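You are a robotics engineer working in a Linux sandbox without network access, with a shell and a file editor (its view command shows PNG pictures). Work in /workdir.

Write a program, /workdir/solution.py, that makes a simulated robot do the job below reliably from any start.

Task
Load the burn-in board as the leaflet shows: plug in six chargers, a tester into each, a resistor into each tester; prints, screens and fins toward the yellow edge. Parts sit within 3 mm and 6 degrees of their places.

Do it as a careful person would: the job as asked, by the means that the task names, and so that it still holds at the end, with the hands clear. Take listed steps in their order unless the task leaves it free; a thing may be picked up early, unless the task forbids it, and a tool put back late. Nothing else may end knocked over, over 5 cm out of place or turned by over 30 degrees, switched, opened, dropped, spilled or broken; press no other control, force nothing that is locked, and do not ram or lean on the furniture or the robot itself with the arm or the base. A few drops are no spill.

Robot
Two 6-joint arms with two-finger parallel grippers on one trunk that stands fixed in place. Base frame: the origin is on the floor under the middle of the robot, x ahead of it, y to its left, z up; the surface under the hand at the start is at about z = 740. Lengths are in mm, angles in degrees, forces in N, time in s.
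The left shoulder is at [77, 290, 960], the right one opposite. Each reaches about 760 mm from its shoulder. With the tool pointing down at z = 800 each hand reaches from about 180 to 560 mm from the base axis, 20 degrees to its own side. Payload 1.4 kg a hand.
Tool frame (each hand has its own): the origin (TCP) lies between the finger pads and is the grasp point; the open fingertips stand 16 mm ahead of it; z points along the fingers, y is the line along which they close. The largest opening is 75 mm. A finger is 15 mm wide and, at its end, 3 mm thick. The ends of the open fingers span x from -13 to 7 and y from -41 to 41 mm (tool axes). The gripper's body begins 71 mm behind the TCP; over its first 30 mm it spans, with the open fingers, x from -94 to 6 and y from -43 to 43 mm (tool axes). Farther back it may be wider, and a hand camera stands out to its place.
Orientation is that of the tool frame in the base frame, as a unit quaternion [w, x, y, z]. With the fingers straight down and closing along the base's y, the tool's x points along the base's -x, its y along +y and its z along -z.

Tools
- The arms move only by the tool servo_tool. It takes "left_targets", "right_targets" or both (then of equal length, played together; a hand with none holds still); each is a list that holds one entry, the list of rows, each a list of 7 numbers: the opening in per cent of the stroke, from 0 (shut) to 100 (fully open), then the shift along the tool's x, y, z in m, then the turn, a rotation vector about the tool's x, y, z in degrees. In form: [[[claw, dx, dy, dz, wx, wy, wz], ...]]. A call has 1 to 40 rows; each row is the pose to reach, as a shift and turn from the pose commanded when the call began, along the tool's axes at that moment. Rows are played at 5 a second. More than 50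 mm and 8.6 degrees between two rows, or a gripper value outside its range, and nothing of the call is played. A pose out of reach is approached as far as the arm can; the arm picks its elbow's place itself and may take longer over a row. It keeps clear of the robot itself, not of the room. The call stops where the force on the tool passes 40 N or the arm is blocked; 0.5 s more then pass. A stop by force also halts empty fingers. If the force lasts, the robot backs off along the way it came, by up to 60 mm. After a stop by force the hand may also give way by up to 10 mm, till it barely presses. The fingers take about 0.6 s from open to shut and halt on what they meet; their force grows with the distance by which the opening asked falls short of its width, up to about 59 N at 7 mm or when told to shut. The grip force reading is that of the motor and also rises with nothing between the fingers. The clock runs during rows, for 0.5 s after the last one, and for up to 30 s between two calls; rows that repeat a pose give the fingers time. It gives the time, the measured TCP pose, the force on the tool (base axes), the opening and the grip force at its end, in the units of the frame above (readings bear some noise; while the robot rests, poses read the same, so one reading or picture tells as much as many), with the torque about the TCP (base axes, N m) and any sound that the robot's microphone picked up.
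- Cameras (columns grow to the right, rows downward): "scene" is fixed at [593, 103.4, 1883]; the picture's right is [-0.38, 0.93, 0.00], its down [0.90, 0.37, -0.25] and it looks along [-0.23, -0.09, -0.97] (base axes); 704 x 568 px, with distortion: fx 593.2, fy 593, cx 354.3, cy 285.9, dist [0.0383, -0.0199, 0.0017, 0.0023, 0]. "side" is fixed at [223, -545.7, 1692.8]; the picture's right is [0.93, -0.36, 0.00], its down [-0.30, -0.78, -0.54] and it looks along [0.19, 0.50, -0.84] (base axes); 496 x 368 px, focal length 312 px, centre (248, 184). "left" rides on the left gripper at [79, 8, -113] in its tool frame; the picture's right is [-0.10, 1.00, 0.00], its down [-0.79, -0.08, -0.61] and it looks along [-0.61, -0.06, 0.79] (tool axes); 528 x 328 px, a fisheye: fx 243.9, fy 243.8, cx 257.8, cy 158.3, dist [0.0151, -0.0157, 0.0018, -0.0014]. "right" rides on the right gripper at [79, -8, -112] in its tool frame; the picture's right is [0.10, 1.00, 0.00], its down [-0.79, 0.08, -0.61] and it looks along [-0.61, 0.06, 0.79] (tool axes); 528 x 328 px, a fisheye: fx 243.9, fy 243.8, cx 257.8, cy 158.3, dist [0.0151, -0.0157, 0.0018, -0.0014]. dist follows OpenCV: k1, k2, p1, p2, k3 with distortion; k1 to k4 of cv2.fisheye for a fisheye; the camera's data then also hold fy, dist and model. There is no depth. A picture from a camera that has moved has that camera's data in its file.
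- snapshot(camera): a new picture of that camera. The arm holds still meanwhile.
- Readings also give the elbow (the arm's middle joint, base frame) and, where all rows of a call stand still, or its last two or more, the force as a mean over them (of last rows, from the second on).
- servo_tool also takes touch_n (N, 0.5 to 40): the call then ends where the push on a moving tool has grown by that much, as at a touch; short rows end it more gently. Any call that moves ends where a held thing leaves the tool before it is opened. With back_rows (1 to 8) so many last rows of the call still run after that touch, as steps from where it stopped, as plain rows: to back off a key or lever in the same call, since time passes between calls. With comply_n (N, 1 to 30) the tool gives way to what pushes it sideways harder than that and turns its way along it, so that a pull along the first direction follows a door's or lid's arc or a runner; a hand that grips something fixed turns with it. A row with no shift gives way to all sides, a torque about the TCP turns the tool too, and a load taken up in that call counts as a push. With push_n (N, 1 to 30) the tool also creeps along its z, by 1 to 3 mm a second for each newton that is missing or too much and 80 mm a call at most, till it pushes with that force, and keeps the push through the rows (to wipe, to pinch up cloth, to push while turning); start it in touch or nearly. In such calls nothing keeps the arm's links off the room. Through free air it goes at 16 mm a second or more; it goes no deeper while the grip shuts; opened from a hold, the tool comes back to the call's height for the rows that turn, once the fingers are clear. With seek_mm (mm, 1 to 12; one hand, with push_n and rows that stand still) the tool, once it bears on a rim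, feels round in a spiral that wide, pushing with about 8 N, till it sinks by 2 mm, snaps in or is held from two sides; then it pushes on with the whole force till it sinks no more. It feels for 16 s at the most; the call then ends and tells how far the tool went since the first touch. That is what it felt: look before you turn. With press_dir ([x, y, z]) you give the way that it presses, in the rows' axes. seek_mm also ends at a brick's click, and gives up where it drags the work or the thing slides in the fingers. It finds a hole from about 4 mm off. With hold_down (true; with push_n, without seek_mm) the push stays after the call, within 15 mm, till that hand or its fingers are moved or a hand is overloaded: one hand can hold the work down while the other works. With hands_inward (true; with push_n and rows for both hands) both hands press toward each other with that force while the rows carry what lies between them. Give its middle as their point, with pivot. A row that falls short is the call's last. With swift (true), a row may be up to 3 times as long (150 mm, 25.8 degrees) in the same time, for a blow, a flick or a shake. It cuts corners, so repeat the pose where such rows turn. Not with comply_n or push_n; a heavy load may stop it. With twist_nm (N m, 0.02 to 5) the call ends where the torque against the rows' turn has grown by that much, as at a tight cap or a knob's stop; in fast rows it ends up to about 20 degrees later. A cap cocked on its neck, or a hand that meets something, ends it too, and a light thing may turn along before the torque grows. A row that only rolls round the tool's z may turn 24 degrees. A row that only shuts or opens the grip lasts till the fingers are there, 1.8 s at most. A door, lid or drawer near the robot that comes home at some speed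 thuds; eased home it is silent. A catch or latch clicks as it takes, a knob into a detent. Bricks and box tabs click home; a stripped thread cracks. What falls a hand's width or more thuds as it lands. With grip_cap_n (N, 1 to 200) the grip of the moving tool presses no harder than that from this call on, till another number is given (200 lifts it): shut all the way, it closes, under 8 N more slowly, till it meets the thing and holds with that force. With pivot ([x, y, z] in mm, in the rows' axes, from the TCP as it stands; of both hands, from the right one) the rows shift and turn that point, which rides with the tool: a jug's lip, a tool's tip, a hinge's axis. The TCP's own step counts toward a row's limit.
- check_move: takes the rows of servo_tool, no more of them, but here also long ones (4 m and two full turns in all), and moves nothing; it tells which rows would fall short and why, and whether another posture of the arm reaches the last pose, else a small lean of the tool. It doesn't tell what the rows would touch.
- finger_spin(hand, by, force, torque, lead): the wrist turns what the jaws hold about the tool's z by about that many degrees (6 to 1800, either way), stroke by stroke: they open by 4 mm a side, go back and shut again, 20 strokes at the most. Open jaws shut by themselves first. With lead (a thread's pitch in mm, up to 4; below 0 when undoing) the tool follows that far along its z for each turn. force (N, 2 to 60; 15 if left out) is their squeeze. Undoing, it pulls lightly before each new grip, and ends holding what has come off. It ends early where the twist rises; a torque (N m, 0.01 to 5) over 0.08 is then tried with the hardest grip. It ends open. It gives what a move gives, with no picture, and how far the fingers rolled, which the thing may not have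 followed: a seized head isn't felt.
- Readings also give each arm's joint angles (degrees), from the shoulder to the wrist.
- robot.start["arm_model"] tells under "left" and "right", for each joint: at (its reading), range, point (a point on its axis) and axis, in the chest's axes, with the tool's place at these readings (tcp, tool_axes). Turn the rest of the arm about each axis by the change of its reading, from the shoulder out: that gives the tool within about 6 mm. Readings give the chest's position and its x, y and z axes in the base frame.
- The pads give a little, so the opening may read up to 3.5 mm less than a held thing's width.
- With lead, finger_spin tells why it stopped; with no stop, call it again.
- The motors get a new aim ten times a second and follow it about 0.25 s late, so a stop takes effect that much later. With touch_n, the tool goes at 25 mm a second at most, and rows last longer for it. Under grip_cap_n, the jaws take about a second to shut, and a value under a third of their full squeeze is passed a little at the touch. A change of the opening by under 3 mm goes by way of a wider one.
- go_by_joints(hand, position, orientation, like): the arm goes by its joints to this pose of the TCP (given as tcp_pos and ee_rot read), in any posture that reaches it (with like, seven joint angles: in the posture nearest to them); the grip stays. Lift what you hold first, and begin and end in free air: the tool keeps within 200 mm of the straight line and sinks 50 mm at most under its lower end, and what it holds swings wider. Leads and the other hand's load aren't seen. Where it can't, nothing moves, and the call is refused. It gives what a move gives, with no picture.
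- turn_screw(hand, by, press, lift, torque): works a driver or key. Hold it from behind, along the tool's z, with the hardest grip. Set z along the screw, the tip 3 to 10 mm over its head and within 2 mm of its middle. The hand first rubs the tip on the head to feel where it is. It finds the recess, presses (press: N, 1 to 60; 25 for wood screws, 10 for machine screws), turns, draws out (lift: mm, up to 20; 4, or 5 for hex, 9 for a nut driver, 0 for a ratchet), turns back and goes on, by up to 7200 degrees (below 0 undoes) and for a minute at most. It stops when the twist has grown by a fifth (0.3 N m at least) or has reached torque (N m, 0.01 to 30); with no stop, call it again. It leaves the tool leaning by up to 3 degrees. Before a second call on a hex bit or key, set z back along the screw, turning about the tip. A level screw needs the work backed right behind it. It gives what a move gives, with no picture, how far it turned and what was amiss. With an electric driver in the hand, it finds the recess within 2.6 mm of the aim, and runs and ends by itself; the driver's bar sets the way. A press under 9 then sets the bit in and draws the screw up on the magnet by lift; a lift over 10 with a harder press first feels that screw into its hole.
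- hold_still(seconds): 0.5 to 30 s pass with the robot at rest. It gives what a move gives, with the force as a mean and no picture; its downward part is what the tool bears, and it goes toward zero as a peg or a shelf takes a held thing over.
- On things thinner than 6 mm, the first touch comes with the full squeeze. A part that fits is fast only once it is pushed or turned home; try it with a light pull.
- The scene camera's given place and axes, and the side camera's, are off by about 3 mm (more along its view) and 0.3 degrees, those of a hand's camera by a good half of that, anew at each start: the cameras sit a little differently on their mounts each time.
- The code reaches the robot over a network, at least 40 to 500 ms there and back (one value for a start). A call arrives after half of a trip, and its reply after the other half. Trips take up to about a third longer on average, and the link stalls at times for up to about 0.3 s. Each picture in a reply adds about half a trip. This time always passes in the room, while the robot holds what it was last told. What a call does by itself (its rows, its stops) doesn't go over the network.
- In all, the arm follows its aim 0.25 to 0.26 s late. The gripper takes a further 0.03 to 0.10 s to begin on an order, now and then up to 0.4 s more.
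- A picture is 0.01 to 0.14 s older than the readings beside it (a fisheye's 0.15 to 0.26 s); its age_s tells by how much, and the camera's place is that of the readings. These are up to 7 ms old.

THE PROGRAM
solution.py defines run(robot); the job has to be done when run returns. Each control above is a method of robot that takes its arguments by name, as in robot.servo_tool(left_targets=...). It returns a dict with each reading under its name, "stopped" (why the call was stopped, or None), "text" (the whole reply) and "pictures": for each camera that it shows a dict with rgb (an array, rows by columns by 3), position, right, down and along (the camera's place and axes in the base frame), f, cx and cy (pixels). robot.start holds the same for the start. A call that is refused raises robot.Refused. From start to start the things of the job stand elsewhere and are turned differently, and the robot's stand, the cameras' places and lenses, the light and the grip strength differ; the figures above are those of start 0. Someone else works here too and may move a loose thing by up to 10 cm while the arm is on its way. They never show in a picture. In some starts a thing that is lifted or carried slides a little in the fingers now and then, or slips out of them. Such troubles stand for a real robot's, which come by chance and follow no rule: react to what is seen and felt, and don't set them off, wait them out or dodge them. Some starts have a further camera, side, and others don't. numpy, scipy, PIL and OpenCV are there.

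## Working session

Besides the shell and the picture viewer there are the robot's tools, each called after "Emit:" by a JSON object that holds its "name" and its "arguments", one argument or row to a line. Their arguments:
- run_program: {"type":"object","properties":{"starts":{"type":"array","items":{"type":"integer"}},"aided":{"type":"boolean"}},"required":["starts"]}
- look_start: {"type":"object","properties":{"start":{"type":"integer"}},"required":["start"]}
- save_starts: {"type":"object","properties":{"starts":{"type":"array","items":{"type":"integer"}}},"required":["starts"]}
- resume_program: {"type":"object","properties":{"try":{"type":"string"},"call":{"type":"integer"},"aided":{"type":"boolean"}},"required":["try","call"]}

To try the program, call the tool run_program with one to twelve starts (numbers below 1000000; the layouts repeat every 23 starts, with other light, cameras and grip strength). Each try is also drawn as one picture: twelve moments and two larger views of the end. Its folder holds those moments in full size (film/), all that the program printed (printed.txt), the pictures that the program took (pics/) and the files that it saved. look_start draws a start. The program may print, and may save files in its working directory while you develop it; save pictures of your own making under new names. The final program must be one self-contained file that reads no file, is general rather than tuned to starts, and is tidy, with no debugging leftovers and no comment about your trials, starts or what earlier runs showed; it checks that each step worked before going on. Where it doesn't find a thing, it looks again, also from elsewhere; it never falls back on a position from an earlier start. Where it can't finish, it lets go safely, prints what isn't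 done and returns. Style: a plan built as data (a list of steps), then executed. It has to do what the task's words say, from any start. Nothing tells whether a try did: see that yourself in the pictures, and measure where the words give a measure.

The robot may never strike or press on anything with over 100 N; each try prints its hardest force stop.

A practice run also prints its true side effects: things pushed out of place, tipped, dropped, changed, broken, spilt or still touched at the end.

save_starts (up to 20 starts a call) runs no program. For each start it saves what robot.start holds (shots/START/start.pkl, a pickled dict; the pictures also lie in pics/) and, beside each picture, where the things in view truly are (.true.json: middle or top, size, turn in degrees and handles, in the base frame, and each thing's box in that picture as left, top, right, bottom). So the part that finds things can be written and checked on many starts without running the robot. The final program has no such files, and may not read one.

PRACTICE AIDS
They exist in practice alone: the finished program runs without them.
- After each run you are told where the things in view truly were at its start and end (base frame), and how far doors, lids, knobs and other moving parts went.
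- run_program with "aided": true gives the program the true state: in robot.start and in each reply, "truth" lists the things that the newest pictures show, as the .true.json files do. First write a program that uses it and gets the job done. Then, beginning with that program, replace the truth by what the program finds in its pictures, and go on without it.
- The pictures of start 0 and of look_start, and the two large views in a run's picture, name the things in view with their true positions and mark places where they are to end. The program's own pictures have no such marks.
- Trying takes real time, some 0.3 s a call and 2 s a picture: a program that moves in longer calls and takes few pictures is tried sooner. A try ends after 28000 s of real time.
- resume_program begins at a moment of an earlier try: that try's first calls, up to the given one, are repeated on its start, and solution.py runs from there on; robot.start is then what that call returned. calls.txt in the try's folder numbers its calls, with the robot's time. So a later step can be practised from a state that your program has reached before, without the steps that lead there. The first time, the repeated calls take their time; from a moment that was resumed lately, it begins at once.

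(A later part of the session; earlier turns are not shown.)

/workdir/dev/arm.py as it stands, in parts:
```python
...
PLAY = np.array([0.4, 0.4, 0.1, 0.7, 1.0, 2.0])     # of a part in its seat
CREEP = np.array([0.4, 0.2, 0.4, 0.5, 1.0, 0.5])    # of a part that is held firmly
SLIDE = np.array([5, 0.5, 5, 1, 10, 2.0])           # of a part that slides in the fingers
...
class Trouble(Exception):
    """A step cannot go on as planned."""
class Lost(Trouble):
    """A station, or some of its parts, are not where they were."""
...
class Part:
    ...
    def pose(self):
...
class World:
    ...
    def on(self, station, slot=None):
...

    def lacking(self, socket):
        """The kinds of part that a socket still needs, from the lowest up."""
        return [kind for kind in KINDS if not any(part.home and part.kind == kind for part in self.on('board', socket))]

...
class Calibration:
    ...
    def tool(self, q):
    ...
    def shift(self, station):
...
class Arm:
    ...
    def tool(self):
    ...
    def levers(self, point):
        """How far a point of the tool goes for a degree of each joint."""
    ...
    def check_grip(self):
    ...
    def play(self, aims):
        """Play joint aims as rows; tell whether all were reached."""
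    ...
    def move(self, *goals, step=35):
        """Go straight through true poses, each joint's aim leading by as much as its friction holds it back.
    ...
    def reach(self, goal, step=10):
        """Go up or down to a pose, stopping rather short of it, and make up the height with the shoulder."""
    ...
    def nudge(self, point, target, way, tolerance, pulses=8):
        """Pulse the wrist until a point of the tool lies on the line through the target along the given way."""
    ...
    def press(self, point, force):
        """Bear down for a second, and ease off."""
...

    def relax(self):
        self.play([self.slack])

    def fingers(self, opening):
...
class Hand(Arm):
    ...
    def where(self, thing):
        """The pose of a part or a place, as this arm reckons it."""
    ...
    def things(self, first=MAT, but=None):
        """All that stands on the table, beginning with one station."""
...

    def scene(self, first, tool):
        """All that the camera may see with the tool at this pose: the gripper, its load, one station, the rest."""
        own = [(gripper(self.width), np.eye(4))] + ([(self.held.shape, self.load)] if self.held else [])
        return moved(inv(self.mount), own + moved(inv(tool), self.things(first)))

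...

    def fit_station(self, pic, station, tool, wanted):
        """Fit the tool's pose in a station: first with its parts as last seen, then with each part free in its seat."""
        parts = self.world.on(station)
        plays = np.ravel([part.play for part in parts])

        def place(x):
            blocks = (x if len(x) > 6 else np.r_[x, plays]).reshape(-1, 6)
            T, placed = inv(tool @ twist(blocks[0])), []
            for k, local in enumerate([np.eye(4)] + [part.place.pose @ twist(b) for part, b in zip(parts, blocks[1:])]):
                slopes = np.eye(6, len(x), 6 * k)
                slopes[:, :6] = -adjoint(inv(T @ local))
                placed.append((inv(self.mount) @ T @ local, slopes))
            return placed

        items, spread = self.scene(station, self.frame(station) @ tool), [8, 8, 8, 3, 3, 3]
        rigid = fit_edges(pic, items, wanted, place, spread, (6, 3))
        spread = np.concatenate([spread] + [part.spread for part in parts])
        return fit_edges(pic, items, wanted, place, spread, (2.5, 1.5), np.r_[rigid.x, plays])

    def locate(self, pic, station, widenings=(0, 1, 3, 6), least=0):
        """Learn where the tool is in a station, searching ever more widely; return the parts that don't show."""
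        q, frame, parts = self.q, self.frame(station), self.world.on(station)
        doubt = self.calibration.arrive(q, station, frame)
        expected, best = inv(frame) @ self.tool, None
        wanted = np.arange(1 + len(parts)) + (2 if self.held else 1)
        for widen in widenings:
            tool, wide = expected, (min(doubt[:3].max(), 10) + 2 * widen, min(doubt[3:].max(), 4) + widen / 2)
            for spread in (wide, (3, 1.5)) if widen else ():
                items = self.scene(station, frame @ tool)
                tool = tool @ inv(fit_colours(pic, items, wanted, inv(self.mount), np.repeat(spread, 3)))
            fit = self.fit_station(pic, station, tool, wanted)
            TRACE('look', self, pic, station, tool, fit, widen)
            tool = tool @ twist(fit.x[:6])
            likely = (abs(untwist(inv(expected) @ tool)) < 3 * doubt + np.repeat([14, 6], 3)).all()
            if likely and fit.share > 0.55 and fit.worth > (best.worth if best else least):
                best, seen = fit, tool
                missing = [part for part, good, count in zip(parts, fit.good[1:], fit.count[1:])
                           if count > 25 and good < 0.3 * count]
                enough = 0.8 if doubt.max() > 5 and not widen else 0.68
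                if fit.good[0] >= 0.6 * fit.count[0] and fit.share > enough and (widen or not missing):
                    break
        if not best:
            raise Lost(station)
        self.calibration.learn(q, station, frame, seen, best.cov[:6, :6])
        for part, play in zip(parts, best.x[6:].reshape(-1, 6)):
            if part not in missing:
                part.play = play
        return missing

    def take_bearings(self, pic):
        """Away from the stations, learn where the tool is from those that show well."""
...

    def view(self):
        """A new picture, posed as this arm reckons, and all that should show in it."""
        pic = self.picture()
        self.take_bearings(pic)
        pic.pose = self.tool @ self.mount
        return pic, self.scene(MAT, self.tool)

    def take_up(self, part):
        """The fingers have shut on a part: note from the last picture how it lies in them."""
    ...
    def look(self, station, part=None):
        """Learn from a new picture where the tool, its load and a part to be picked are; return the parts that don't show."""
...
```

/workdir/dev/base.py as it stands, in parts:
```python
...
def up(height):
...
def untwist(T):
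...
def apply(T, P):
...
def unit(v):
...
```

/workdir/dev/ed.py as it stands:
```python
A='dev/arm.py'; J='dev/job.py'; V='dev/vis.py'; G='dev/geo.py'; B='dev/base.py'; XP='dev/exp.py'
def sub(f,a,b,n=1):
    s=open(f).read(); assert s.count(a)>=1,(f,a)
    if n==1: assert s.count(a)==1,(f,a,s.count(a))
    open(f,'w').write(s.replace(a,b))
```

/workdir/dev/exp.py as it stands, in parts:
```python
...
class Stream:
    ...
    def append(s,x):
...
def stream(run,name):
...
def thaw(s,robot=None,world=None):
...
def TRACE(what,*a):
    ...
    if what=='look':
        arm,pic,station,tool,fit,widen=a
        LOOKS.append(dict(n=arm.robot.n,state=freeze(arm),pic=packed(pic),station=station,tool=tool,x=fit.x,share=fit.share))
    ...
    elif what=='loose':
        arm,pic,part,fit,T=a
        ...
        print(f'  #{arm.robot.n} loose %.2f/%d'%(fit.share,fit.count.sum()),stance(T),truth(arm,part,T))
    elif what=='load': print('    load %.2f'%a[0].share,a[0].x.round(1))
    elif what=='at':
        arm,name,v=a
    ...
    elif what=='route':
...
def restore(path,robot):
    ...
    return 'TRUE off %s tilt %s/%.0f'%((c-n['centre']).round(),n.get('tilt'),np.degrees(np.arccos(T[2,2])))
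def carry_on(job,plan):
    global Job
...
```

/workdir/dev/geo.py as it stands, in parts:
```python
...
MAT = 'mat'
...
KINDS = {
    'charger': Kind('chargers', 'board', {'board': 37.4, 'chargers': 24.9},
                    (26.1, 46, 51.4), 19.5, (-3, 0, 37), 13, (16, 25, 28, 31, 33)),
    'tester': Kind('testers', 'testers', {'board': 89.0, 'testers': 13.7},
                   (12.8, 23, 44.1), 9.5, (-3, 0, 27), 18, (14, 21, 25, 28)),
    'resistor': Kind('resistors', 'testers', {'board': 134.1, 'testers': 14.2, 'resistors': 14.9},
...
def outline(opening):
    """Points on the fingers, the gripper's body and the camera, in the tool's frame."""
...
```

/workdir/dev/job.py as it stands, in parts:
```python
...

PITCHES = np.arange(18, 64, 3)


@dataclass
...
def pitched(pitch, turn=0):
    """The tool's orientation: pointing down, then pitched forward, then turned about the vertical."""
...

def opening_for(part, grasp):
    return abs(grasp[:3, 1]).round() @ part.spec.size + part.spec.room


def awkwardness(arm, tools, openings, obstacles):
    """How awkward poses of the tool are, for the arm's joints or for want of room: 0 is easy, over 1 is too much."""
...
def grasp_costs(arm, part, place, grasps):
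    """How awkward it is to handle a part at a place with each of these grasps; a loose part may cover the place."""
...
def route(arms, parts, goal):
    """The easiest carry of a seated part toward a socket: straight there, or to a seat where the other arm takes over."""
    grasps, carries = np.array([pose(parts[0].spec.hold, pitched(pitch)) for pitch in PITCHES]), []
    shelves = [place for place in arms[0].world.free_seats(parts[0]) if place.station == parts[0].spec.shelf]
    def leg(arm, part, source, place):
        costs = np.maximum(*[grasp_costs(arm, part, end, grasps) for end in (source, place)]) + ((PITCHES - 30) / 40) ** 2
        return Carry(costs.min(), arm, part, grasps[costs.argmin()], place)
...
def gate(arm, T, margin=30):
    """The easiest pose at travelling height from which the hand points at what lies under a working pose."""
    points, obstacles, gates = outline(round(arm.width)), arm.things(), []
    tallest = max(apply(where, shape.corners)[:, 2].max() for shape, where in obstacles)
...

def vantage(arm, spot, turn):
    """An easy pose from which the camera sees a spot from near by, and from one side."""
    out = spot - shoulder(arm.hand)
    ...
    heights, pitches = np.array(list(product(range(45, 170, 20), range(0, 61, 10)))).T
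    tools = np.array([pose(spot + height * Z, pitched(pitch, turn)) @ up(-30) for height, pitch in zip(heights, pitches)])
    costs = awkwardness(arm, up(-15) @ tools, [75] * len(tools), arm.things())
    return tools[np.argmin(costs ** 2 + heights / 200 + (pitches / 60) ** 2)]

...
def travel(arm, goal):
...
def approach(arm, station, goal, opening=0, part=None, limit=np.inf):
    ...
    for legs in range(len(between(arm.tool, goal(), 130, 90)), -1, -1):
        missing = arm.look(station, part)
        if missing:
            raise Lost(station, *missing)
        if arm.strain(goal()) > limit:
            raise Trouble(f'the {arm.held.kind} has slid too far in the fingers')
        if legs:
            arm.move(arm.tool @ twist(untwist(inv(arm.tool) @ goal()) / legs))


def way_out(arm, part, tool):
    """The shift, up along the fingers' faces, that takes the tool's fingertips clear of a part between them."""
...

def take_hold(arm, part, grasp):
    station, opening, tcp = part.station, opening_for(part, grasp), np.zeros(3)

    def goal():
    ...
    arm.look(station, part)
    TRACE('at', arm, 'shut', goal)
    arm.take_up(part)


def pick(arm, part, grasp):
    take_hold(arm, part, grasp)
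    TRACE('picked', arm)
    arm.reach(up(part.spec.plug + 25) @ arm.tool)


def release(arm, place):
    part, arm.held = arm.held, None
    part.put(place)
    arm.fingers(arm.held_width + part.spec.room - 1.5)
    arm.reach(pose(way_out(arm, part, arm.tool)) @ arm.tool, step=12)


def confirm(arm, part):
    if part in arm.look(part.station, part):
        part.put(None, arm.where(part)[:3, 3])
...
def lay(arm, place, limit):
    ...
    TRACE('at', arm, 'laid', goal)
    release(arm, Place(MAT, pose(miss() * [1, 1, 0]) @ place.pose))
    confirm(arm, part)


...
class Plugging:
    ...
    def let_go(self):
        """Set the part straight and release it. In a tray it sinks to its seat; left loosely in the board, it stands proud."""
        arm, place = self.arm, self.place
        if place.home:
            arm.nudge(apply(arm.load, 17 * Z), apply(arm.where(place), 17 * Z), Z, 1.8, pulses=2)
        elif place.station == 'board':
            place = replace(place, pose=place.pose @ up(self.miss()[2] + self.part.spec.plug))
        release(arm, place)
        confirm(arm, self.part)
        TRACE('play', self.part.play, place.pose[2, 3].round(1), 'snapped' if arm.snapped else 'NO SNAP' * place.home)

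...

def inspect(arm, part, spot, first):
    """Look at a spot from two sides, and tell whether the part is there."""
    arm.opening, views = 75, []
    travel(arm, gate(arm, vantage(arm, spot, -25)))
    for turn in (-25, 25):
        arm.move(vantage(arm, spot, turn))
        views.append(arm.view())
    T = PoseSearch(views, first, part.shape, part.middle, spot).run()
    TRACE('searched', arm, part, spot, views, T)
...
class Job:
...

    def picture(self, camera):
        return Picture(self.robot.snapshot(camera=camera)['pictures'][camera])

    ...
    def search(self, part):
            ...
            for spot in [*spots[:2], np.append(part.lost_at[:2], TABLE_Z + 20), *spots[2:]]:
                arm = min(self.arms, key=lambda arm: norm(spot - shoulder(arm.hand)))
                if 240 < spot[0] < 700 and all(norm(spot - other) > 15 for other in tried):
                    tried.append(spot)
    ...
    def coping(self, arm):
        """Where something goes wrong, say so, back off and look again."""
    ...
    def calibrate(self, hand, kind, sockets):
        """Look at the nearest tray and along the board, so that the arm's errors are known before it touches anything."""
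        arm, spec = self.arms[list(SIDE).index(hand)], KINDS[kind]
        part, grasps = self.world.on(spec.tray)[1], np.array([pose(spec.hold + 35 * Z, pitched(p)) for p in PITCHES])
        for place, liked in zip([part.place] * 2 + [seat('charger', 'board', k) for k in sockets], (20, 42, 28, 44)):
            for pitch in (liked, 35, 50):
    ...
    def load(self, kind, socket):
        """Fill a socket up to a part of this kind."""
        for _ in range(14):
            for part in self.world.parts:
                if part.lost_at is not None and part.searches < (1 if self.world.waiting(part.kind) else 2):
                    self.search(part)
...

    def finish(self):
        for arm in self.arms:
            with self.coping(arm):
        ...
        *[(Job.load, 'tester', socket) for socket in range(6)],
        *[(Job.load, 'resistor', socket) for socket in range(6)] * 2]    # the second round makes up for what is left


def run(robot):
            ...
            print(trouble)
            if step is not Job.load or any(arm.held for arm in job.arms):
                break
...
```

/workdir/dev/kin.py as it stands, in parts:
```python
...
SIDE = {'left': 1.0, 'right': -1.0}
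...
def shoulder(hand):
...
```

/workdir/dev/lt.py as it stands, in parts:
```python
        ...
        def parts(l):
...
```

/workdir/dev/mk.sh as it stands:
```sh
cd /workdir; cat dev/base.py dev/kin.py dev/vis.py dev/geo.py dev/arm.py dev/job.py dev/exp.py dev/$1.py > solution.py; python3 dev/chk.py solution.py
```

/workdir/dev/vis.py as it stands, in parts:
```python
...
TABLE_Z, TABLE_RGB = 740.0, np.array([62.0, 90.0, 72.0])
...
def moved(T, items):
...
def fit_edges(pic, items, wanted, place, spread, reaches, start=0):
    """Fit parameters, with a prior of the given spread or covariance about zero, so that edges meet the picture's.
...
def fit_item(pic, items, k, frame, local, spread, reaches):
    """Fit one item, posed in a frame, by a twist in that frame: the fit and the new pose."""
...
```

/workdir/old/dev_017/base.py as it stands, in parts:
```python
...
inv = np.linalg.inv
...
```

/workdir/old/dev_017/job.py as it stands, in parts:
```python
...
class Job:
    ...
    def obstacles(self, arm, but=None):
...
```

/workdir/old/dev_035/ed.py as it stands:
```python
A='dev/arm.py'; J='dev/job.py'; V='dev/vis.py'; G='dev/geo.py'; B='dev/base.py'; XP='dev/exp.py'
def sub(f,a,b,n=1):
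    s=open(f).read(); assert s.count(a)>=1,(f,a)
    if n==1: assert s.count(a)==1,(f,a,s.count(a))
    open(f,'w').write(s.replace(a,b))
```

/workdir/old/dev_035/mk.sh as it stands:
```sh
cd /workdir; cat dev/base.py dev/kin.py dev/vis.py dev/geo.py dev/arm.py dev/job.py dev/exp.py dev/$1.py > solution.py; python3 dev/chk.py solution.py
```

```bash
cd /workdir; sed -n 420,500p dev/vis.py; ls start0 start0/pics; python3 -c "
import json;d=json.load(open('shots/0/pics/000_scene.true.json'));print(d.keys() if isinstance(d,dict) else len(d)); t=d['things'] if isinstance(d,dict) else d; print({x['name'] for x in t})"
```

```text
class PoseSearch:
    """Finds the pose in which a loose shape best explains what some pictures show around a spot, beyond their items."""

    TURNS = Rotation.create_group('O').as_matrix()    # those that take a box's faces to each other
    STAGES = [(5, 20, 12), (3, 60, 6)]                # the size and number of random steps, and the poses kept after them

    def __init__(self, views, first, shape, middle, spot):
        self.views, self.shape, self.middle, self.rng, self.windows = views, shape, middle, np.random.default_rng(0), []
        self.points = spot + np.array(list(product(range(-33, 34, 3), range(-33, 34, 3), range(-14, 75, 3))))
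        self.body = shape.edges['point'][shape.edges['point'][:, 2] >= 0][::3]
        self.others = [item for item in moved(views[0][0].pose, views[0][1][1:]) if clearance(self.points, [item]) < 20]
        self.evidence = np.where(gaps(self.points, self.others) > shape.half.min() - 3, 0, -np.inf)
        for pic, items in views:
            centre = apply(inv(pic.pose), spot + 15 * Z)
            step = 2.2 * pic.lens[0, 0] / norm(centre)
            corner = pic.project(centre) - 36 * step
            uv = corner + step * np.stack(np.meshgrid(range(73), range(73)), -1)
            rays, seen = pic.rays(uv), hues(sample(cv2.blur(pic.rgb, (3, 3)), uv)).reshape(-1, 3)
            depth, rgb, who = pic.cast(items, rays)
            odd = mismatch(seen, hues(rgb)) * pic.shows(rays) * ((who >= 0) | ~first.clutter(pic, rays))
            self.windows.append((pic, rays, seen, np.where(pic.shows(rays), depth + 4, 0), odd))
            cells = (pic.project(apply(inv(pic.pose), self.points)) - corner) / step
            self.evidence += np.log(0.05 + sample(blurred(odd.reshape(73, 73), shape.radius / 7), cells)[:, 0])

    def gain(self, T):
        """The area, in square mm per picture, that is better explained with the shape at this pose."""
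        total = 0
        for pic, rays, seen, behind, odd in self.windows:
            depth, rgb, _ = pic.cast([(self.shape, inv(pic.pose) @ T)], rays)
            shown = depth < behind
            total += (odd[shown] - mismatch(seen[shown], hues(rgb[shown]))).sum() * 2.2 ** 2 / len(self.windows)
        gap = min(apply(T, self.shape.corners)[:, 2].min() - TABLE_Z, clearance(apply(T, self.body), self.others))
        return total - 3 * min(gap + 2, 0) ** 2

    def about_middle(self, T, change):
        return T @ pose(self.middle) @ change @ pose(-self.middle)

    def climb(self, T, size, tries):
        best = self.gain(T)
        for step in np.geomspace(size, size / 3, tries):
            other = self.about_middle(T, twist(self.rng.normal(size=6) * np.repeat([step, 3 * step], 3)))
            best, T = max((best, T), (self.gain(other), other), key=lambda found: found[0])
        return T

    def sharpen(self, T):
        """Fit the edges in one picture after the other; also tell the share of them that was met."""
        frame, cov, shares = T @ pose(self.middle), np.diag(np.repeat([4, 10], 3)) ** 2, []
        local = pose(-self.middle)
        for pic, items in self.views * 2:
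            fit, local = fit_item(pic, [items[0], (self.shape, T), *items[1:]], 1, inv(pic.pose) @ frame, local, cov, (4, 2))
            cov = fit.cov + np.diag(np.repeat([1, 1.5], 3)) ** 2
            shares.append(fit.share)
        return frame @ local, np.mean(shares[len(self.views):])

    def around(self, centre):
        """The best pose near a point, its gain, and the share of its edges that show."""
        poses = [pose(centre, rot(yaw * Z) @ R) @ pose(-self.middle) for yaw in (0, 30, 60) for R in self.TURNS]
        for stages in (self.STAGES, self.STAGES, [(1, 0, 8)]):
            for size, tries, kept in stages:
                poses = sorted((self.climb(T, size, tries) for T in poses), key=self.gain)[-kept:]
            found = [(T, self.gain(T), share) for T, share in map(self.sharpen, poses)]
            best = max(found, key=lambda found: found[1] * (1 + found[2]))
            poses = [self.about_middle(best[0], pose(R=R)) for R in self.TURNS]
        return best

    def run(self):
        """The pose, or None if the shape isn't there."""
        least, found = 0.47, None
        for _ in range(3):
            centre = self.points[self.evidence.argmax()]
            self.evidence[norm(self.points - centre, axis=1) < 22] = -np.inf
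            T, gain, share = self.around(centre)
            TRACE('around', T, gain, share)
            if gain > 50 and share > least:
                least, found = share, T
            if least > 0.55:
                break
        return found
start0:
pics

start0/pics:
000_left.json
000_left.png
000_right.json
000_right.png
000_scene.json
000_scene.png
000_side.json
000_side.png
dict_keys(['time_s', 'things'])
{'load resistor', 'usb tester', 'new charger'}
```

View /workdir/runs/037_start217/film.png

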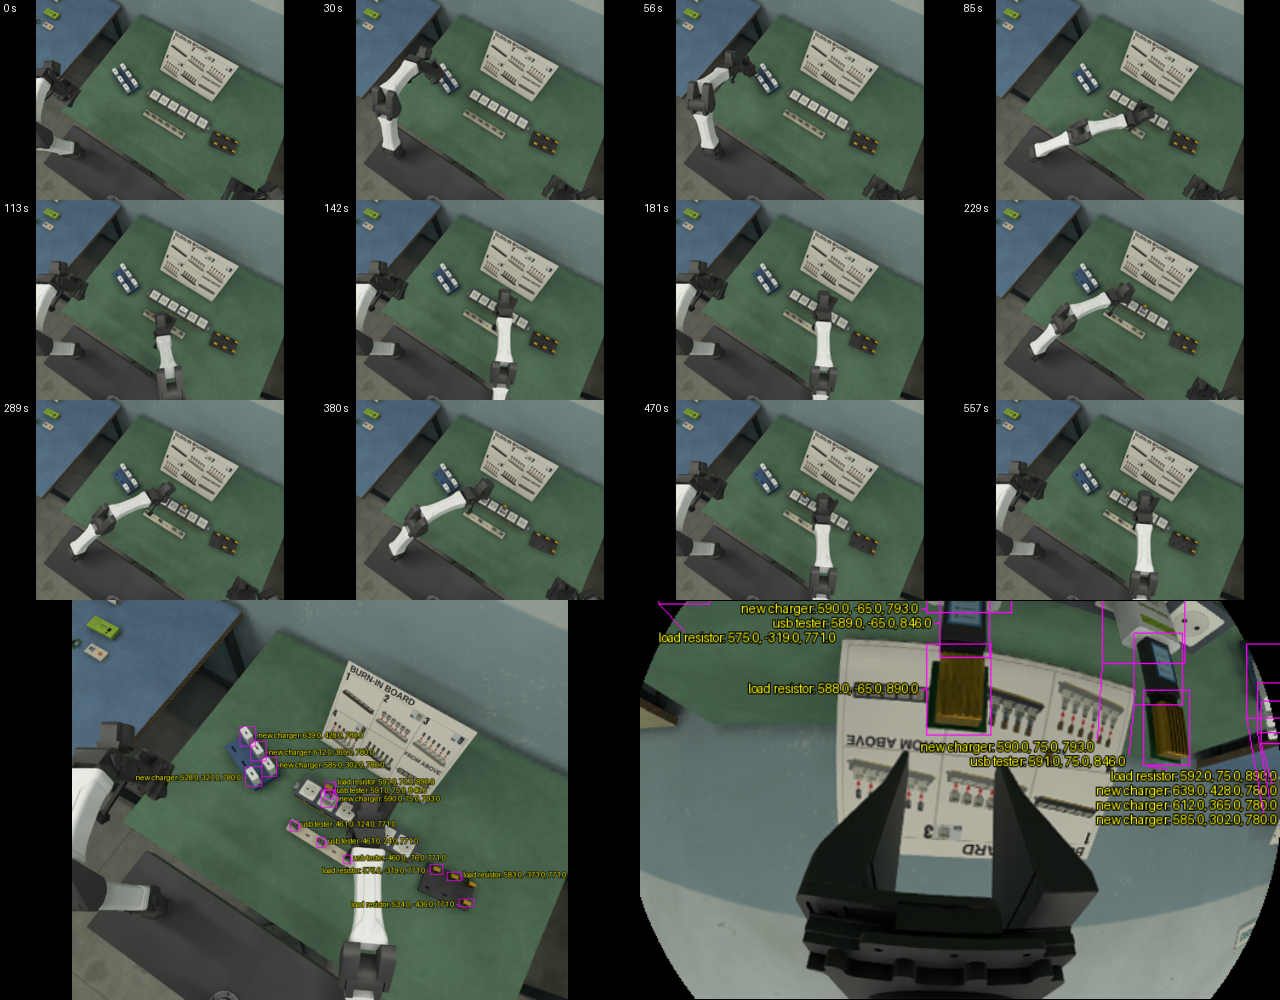

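```bash
cd /workdir; export PYTHONPATH=$PYTHONPATH:dev; python3 - <<'E'
from ed import *
# ---- arm
sub(A,'''    def relax(self):
''','''    def drag(self, shift):
        """Strain the wrist more and more, till what the fingers hold has given way by a level shift."""
        aim = slack = self.slack
        target = self.tool[:2, 3] + shift + 1.1 * unit(shift)
        for _ in range(16):
            miss = target - self.tool[:2, 3]
            if miss @ unit(shift) < 0.3 or abs(aim - self.motors).max() > 8:
                break
            aim = aim + np.r_[0, 0, 0, inv(self.levers(np.zeros(3))[:2, 3:5]) @ unit(miss) * np.clip(norm(miss), 1.5, 3), 0]
            self.play([aim] * 2)
            TRACE('drag', (target - self.tool[:2, 3]).round(1), (aim - self.motors).round(1))
        self.relax()

    def relax(self):
'''.replace('aim = slack = self.slack','aim = self.slack'))
sub(A,'''    def scene(self, first, tool):
''','''    def obstacles(self):
        """All that stands on the table, and the parts that have gone astray where they stood last."""
        return self.things() + [(part.shape, self.where(part.last_place)) for part in self.world.astray()]

    def scene(self, first, tool, but=None):
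''')
sub(A,"own + moved(inv(tool), self.things(first)))","own + moved(inv(tool), self.things(first, but)))")
sub(A,'''    def lacking(self, socket):
''','''    def astray(self):
        return [part for part in self.parts if part.lost_at is not None]

    def lacking(self, socket):
''')
sub(A,'''    def view(self):
        """A new picture, posed as this arm reckons, and all that should show in it."""
        pic = self.picture()
        self.take_bearings(pic)
        pic.pose = self.tool @ self.mount
        return pic, self.scene(MAT, self.tool)

''','')
open(A,'a').write('''
    def view(self, part):
        """A new picture, posed as this arm reckons, and all that should show in it besides a part."""
        self.look(part.station or MAT)
        self.last_picture.pose = self.tool @ self.mount
        return self.last_picture, self.scene(MAT, self.tool, part)
''')
sub(A,"def fit_station(self, pic, station, tool, wanted):","def fit_station(self, pic, station, tool, wanted, reaches):")
sub(A,"return fit_edges(pic, items, wanted, place, spread, (2.5, 1.5), np.r_[rigid.x, plays])","return fit_edges(pic, items, wanted, place, spread, reaches, np.r_[rigid.x, plays])")
sub(A,"fit = self.fit_station(pic, station, tool, wanted)","fit = self.fit_station(pic, station, tool, wanted, (7, 4, 2.5, 1.5) if widen == 1 else (2.5, 1.5))")
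# ---- job
sub(J,"outline(round(arm.width)), arm.things(), []","outline(round(arm.width)), arm.obstacles(), []")
sub(J,'''def vantage(arm, spot, turn):
    """An easy pose from which the camera sees a spot from near by, and from one side."""''','''def vantage(arm, spot, turn, back):
    """An easy pose from which the camera sees a spot from one side, with the tool drawn back by so much."""''')
sub(J,'''pitched(pitch, turn)) @ up(-30) for height, pitch in zip(heights, pitches)])
    costs = awkwardness(arm, up(-15) @ tools, [75] * len(tools), arm.things())
''','''pitched(pitch, turn)) @ up(-back) for height, pitch in zip(heights, pitches)])
    costs = awkwardness(arm, up(-15) @ tools, [75] * len(tools), arm.obstacles())
    TRACE('vantage', costs.min().round(2))
    if costs.min() > 1.5:
        raise Trouble(f'the {arm.hand} camera cannot come near enough')
''')
sub(J,'''def take_hold(arm, part, grasp):
''','''def take_hold(arm, part, grasp):
    """Shut the fingers on a part."""
''')
sub(J,'''    arm.look(station, part)
    TRACE('at', arm, 'shut', goal)
    arm.take_up(part)


def pick(arm, part, grasp):
    take_hold(arm, part, grasp)
''','''    TRACE('at', arm, 'shut', goal)


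def leave(arm, part):
    arm.fingers(arm.width + part.spec.room - 1.5)
    arm.reach(pose(way_out(arm, part, arm.tool)) @ arm.tool, step=12)


def pick(arm, part, grasp):
    take_hold(arm, part, grasp)
    arm.look(part.station, part)
    arm.take_up(part)
''')
sub(J,'''    arm.fingers(arm.held_width + part.spec.room - 1.5)
    arm.reach(pose(way_out(arm, part, arm.tool)) @ arm.tool, step=12)


def confirm(arm, part):
''','''    leave(arm, part)
''')
sub(J,'''def release(arm, place):
''','''def release(arm, place):
    """Leave the held part at a place, and see that it stays."""
    arm.check_grip()
''')
sub(J,'''@ place.pose))
    confirm(arm, part)
''','''@ place.pose))
''')
sub(J,'''        """Set the part straight and release it. In a tray it sinks to its seat; left loosely in the board, it stands proud."""
        arm, place = self.arm, self.place
        if place.home:
            arm.nudge(apply(arm.load, 17 * Z), apply(arm.where(place), 17 * Z), Z, 1.8, pulses=2)
        elif place.station == 'board':
''','''        """In a tray the part sinks to its seat; left loosely in the board, it stands proud."""
        arm, place = self.arm, self.place
        if place.station == 'board' and not place.home:
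''')
sub(J,"        confirm(arm, self.part)\n","")
sub(J,'''def inspect(arm, part, spot, first):
    """Look at a spot from two sides, and tell whether the part is there."""
    arm.opening, views = 75, []
    travel(arm, gate(arm, vantage(arm, spot, -25)))
    for turn in (-25, 25):
        arm.move(vantage(arm, spot, turn))
        views.append(arm.view())
''','''def views_of(arm, part, spot, back):
    """Look for a part at a spot, from two sides."""
    arm.opening = 75
    for turn in (-25, 25):
        goal = vantage(arm, spot, turn, back)
        travel(arm, gate(arm, goal))
        arm.move(goal)
        yield arm.view(part)


def misplacement(arm, part):
    """How far the middle of a plugged part is from its place."""
    middle = up((part.spec.size[2] - part.spec.plug) / 2)
    local, cov, shares = inv(middle), np.diag(LEAN ** 2), []
    for pic, items in views_of(arm, part, np.append(arm.where(part)[:2, 3], TABLE_Z + 60), 120):
        frame = inv(pic.pose) @ arm.where(part.place) @ middle
        fit, local = fit_item(pic, [items[0], (part.shape, frame), *items[1:]], 1, frame, local, cov, (5, 2.5, 1.5))
        cov, shares = fit.cov, shares + [fit.share]
        TRACE('lean', arm, part, fit, local)
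    if max(shares) < 0.4:
        raise Lost('board', part)
    return arm.frame('board')[:3, :3] @ local[:3, 3]


def set_right(arm, part, offset):
    """Take a plugged part and push it back from where it leans to."""
    grasps = usual_grasps(part)
    take_hold(arm, part, grasps[np.argmin(grasp_costs(arm, part, part.place, grasps) + PITCH_COSTS)])
    if offset[2] > 1.5:
        arm.press(np.zeros(3), part.spec.forces[1])
    arm.drag(-offset[:2])
    leave(arm, part)


def inspect(arm, part, spot, first):
    """Tell whether a part that has gone astray is at a spot."""
    views = list(views_of(arm, part, spot, 30))
''')
sub(J,'''PITCHES = np.arange(18, 64, 3)
''','''PITCHES = np.arange(18, 64, 3)
PITCH_COSTS = ((PITCHES - 30) / 40) ** 2
''')
sub(J,'''def opening_for(part, grasp):''','''def usual_grasps(part):
    return np.array([pose(part.spec.hold, pitched(pitch)) for pitch in PITCHES])


def opening_for(part, grasp):''')
sub(J,"grasps, carries = np.array([pose(parts[0].spec.hold, pitched(pitch)) for pitch in PITCHES]), []","grasps, carries = usual_grasps(parts[0]), []")
sub(J,"for end in (source, place)]) + ((PITCHES - 30) / 40) ** 2","for end in (source, place)]) + PITCH_COSTS")
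sub(J,'''        arm, spec = self.arms[list(SIDE).index(hand)], KINDS[kind]
        part, grasps = self.world.on(spec.tray)[1], np.array([pose(spec.hold + 35 * Z, pitched(p)) for p in PITCHES])
''','''        arm, part = self.arms[list(SIDE).index(hand)], self.world.on(KINDS[kind].tray)[1]
        grasps = up(35) @ usual_grasps(part)
''')
sub(J,'''                arm = min(self.arms, key=lambda arm: norm(spot - shoulder(arm.hand)))
''','''                arm = self.nearest_arm(spot)
''')
sub(J,'''    def picture(self, camera):
''','''    def nearest_arm(self, spot):
        return min(self.arms, key=lambda arm: norm(spot - shoulder(arm.hand)))

    def picture(self, camera):
''')
sub(J,'''            for part in self.world.parts:
                if part.lost_at is not None and part.searches <''','''            for part in self.world.astray():
                if part.searches <''')
sub(J,'''    def finish(self):
''','''    def check(self, socket):
        """Make up for what a socket still lacks, and see that its stack stands upright: the plugs have play."""
        for corrections_left in reversed(range(5)):
            self.load('resistor', socket)
            top = max(self.world.on('board', socket), key=lambda part: part.pose[2, 3])
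            arm = self.nearest_arm(self.arms[0].where(top)[:3, 3])
            with self.coping(arm):
                offset = misplacement(arm, top)
                if norm(offset) < (1.7 if corrections_left > 2 else 2.3):
                    return
                if corrections_left:
                    set_right(arm, top, offset)
        raise Trouble(f'not done: the stack in socket {socket + 1} is not seen to stand upright')

    def finish(self):
''')
sub(J,'''        *[(Job.load, 'resistor', socket) for socket in range(6)] * 2]    # the second round makes up for what is left
''','''        *[(Job.load, 'resistor', socket) for socket in range(6)],
        *[(Job.check, socket) for socket in reversed(range(6))]]
''')
sub(J,"if step is not Job.load or any","if step in (Job.prepare, Job.calibrate) or any")
sub(A,'''CREEP = np''','''LEAN = np.array([3, 2, 2, 2, 4, 2.0])               # of the part at the top of a stack
CREEP = np''')
sub(XP,"    elif what=='load':","""    elif what=='lean':
        arm,part,fit,local=a; print(f'#{arm.robot.n} LEAN',arm.hand[0],part.place.slot,'%.2f/%d'%(fit.share,fit.count.sum()),untwist(local).round(1),'sd',np.sqrt(np.diag(fit.cov))[:3].round(1),'tool',arm.tool[:3,3].round(),'p%.0f'%np.degrees(np.arccos(-arm.tool[2,2])),true_lean(arm,part))
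    elif what=='load':""")
sub(XP,"def carry_on(","""def true_lean(arm,part):
    t=arm.robot.truth
    if not t: return ''
    t=t['things'] if isinstance(t,dict) else t; c=apply(arm.where(part),17*Z)
    n=min([x for x in t if part.kind in x['name']] or t,key=lambda x:norm(c-x['centre']))
    return 'TRUE %s %s'%(n['centre'],n['tilt'])
def carry_on(""")
E
cat > dev/mi.py <<'E'
from lib import *
for run,n in (('034_start215',874),('034_start218',1057)):
    l=[l for l in stream(run,'looks') if l['n']==n][0]; a=thaw(l['state']); pic=picture(l)
    print(run,[(p.kind,p.place.slot) for p in a.locate(pic,'board')],[(p.place.slot,p.play.round(1)) for p in a.world.on('board') if p.kind=='resistor' and abs(p.play[1])>1])
E
python3 dev/mi.py
cat > dev/x6.py <<'E'
def main(robot):
    job=restore('036_start217/e288',robot)
    for slot,arm in ((3,job.arms[1]),(1,job.arms[0])):
        part=[p for p in job.world.on('board',slot) if p.kind=='resistor'][0]
        for off in [(0,0),(5,0),(-4,2),(2,-3)]:
            print('X',slot,off)
            with job.coping(arm):
                if any(off): set_right(arm,part,-np.r_[off,0.])
                job.check(slot)
E
sh dev/mk.sh x6
```

```text
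034_start215 [] [(3, array([ 0.7, -2.3,  0.1,  1.2, -0.4,  1.2]))]
034_start218 [] [(5, array([ 0.9, -1.7,  0.1,  1.3,  2.3, -0.3]))]
```

Emit:
{"name": "resume_program", "arguments": {
  "try": "036_start217",
  "call": 288,
  "aided": true
}}

```text
start 217: the program ran to its end; ended at 1880 s after 1119 calls; force stops 0; side effects: none; picture: runs/038_start217/film.png
truly, at the start (base frame, mm): new charger middle [582.0, 452.0, 780.0], turned -113.0 degrees; usb tester middle [462.0, 124.0, 771.0], turned -90.0 degrees; load resistor middle [518.0, -327.0, 771.0], turned -82.0 degrees; new charger middle [555.0, 389.0, 780.0], turned -113.0 degrees; usb tester middle [461.0, 74.0, 771.0], turned -90.0 degrees; load resistor middle [526.0, -382.0, 771.0], turned -82.0 degrees; new charger middle [528.0, 327.0, 780.0], turned -113.0 degrees; usb tester middle [461.0, 24.0, 771.0], turned -90.0 degrees; load resistor middle [534.0, -436.0, 771.0], turned -82.0 degrees; new charger middle [639.0, 428.0, 780.0], turned -113.0 degrees; usb tester middle [461.0, -26.0, 771.0], turned -90.0 degrees; load resistor middle [576.0, -319.0, 771.0], turned -82.0 degrees; new charger middle [612.0, 365.0, 780.0], turned -113.0 degrees; usb tester middle [461.0, -76.0, 771.0], turned -90.0 degrees; load resistor middle [583.0, -373.0, 771.0], turned -82.0 degrees; new charger middle [585.0, 302.0, 780.0], turned -113.0 degrees
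truly, at the end (base frame, mm): new charger middle [590.0, -65.0, 793.0], turned -90.0 degrees; usb tester middle [461.0, 124.0, 771.0], turned -90.0 degrees; load resistor middle [589.0, -67.0, 892.0], turned -92.0 degrees; new charger middle [590.0, 75.0, 793.0], turned -90.0 degrees; usb tester middle [589.0, 75.0, 847.0], turned -90.0 degrees; load resistor middle [589.0, 74.0, 892.0], turned -91.0 degrees; new charger middle [528.0, 327.0, 780.0], turned -113.0 degrees; usb tester middle [461.0, 24.0, 771.0], turned -90.0 degrees; load resistor middle [534.0, -436.0, 771.0], turned -82.0 degrees; new charger middle [639.0, 428.0, 780.0], turned -113.0 degrees; usb tester middle [590.0, -66.0, 847.0], turned -91.0 degrees; load resistor middle [575.0, -319.0, 771.0], turned -82.0 degrees; new charger middle [612.0, 365.0, 780.0], turned -113.0 degrees; usb tester middle [460.0, -76.0, 771.0], turned -90.0 degrees; load resistor middle [583.0, -373.0, 771.0], turned -82.0 degrees; new charger middle [585.0, 302.0, 780.0], turned -113.0 degrees
```

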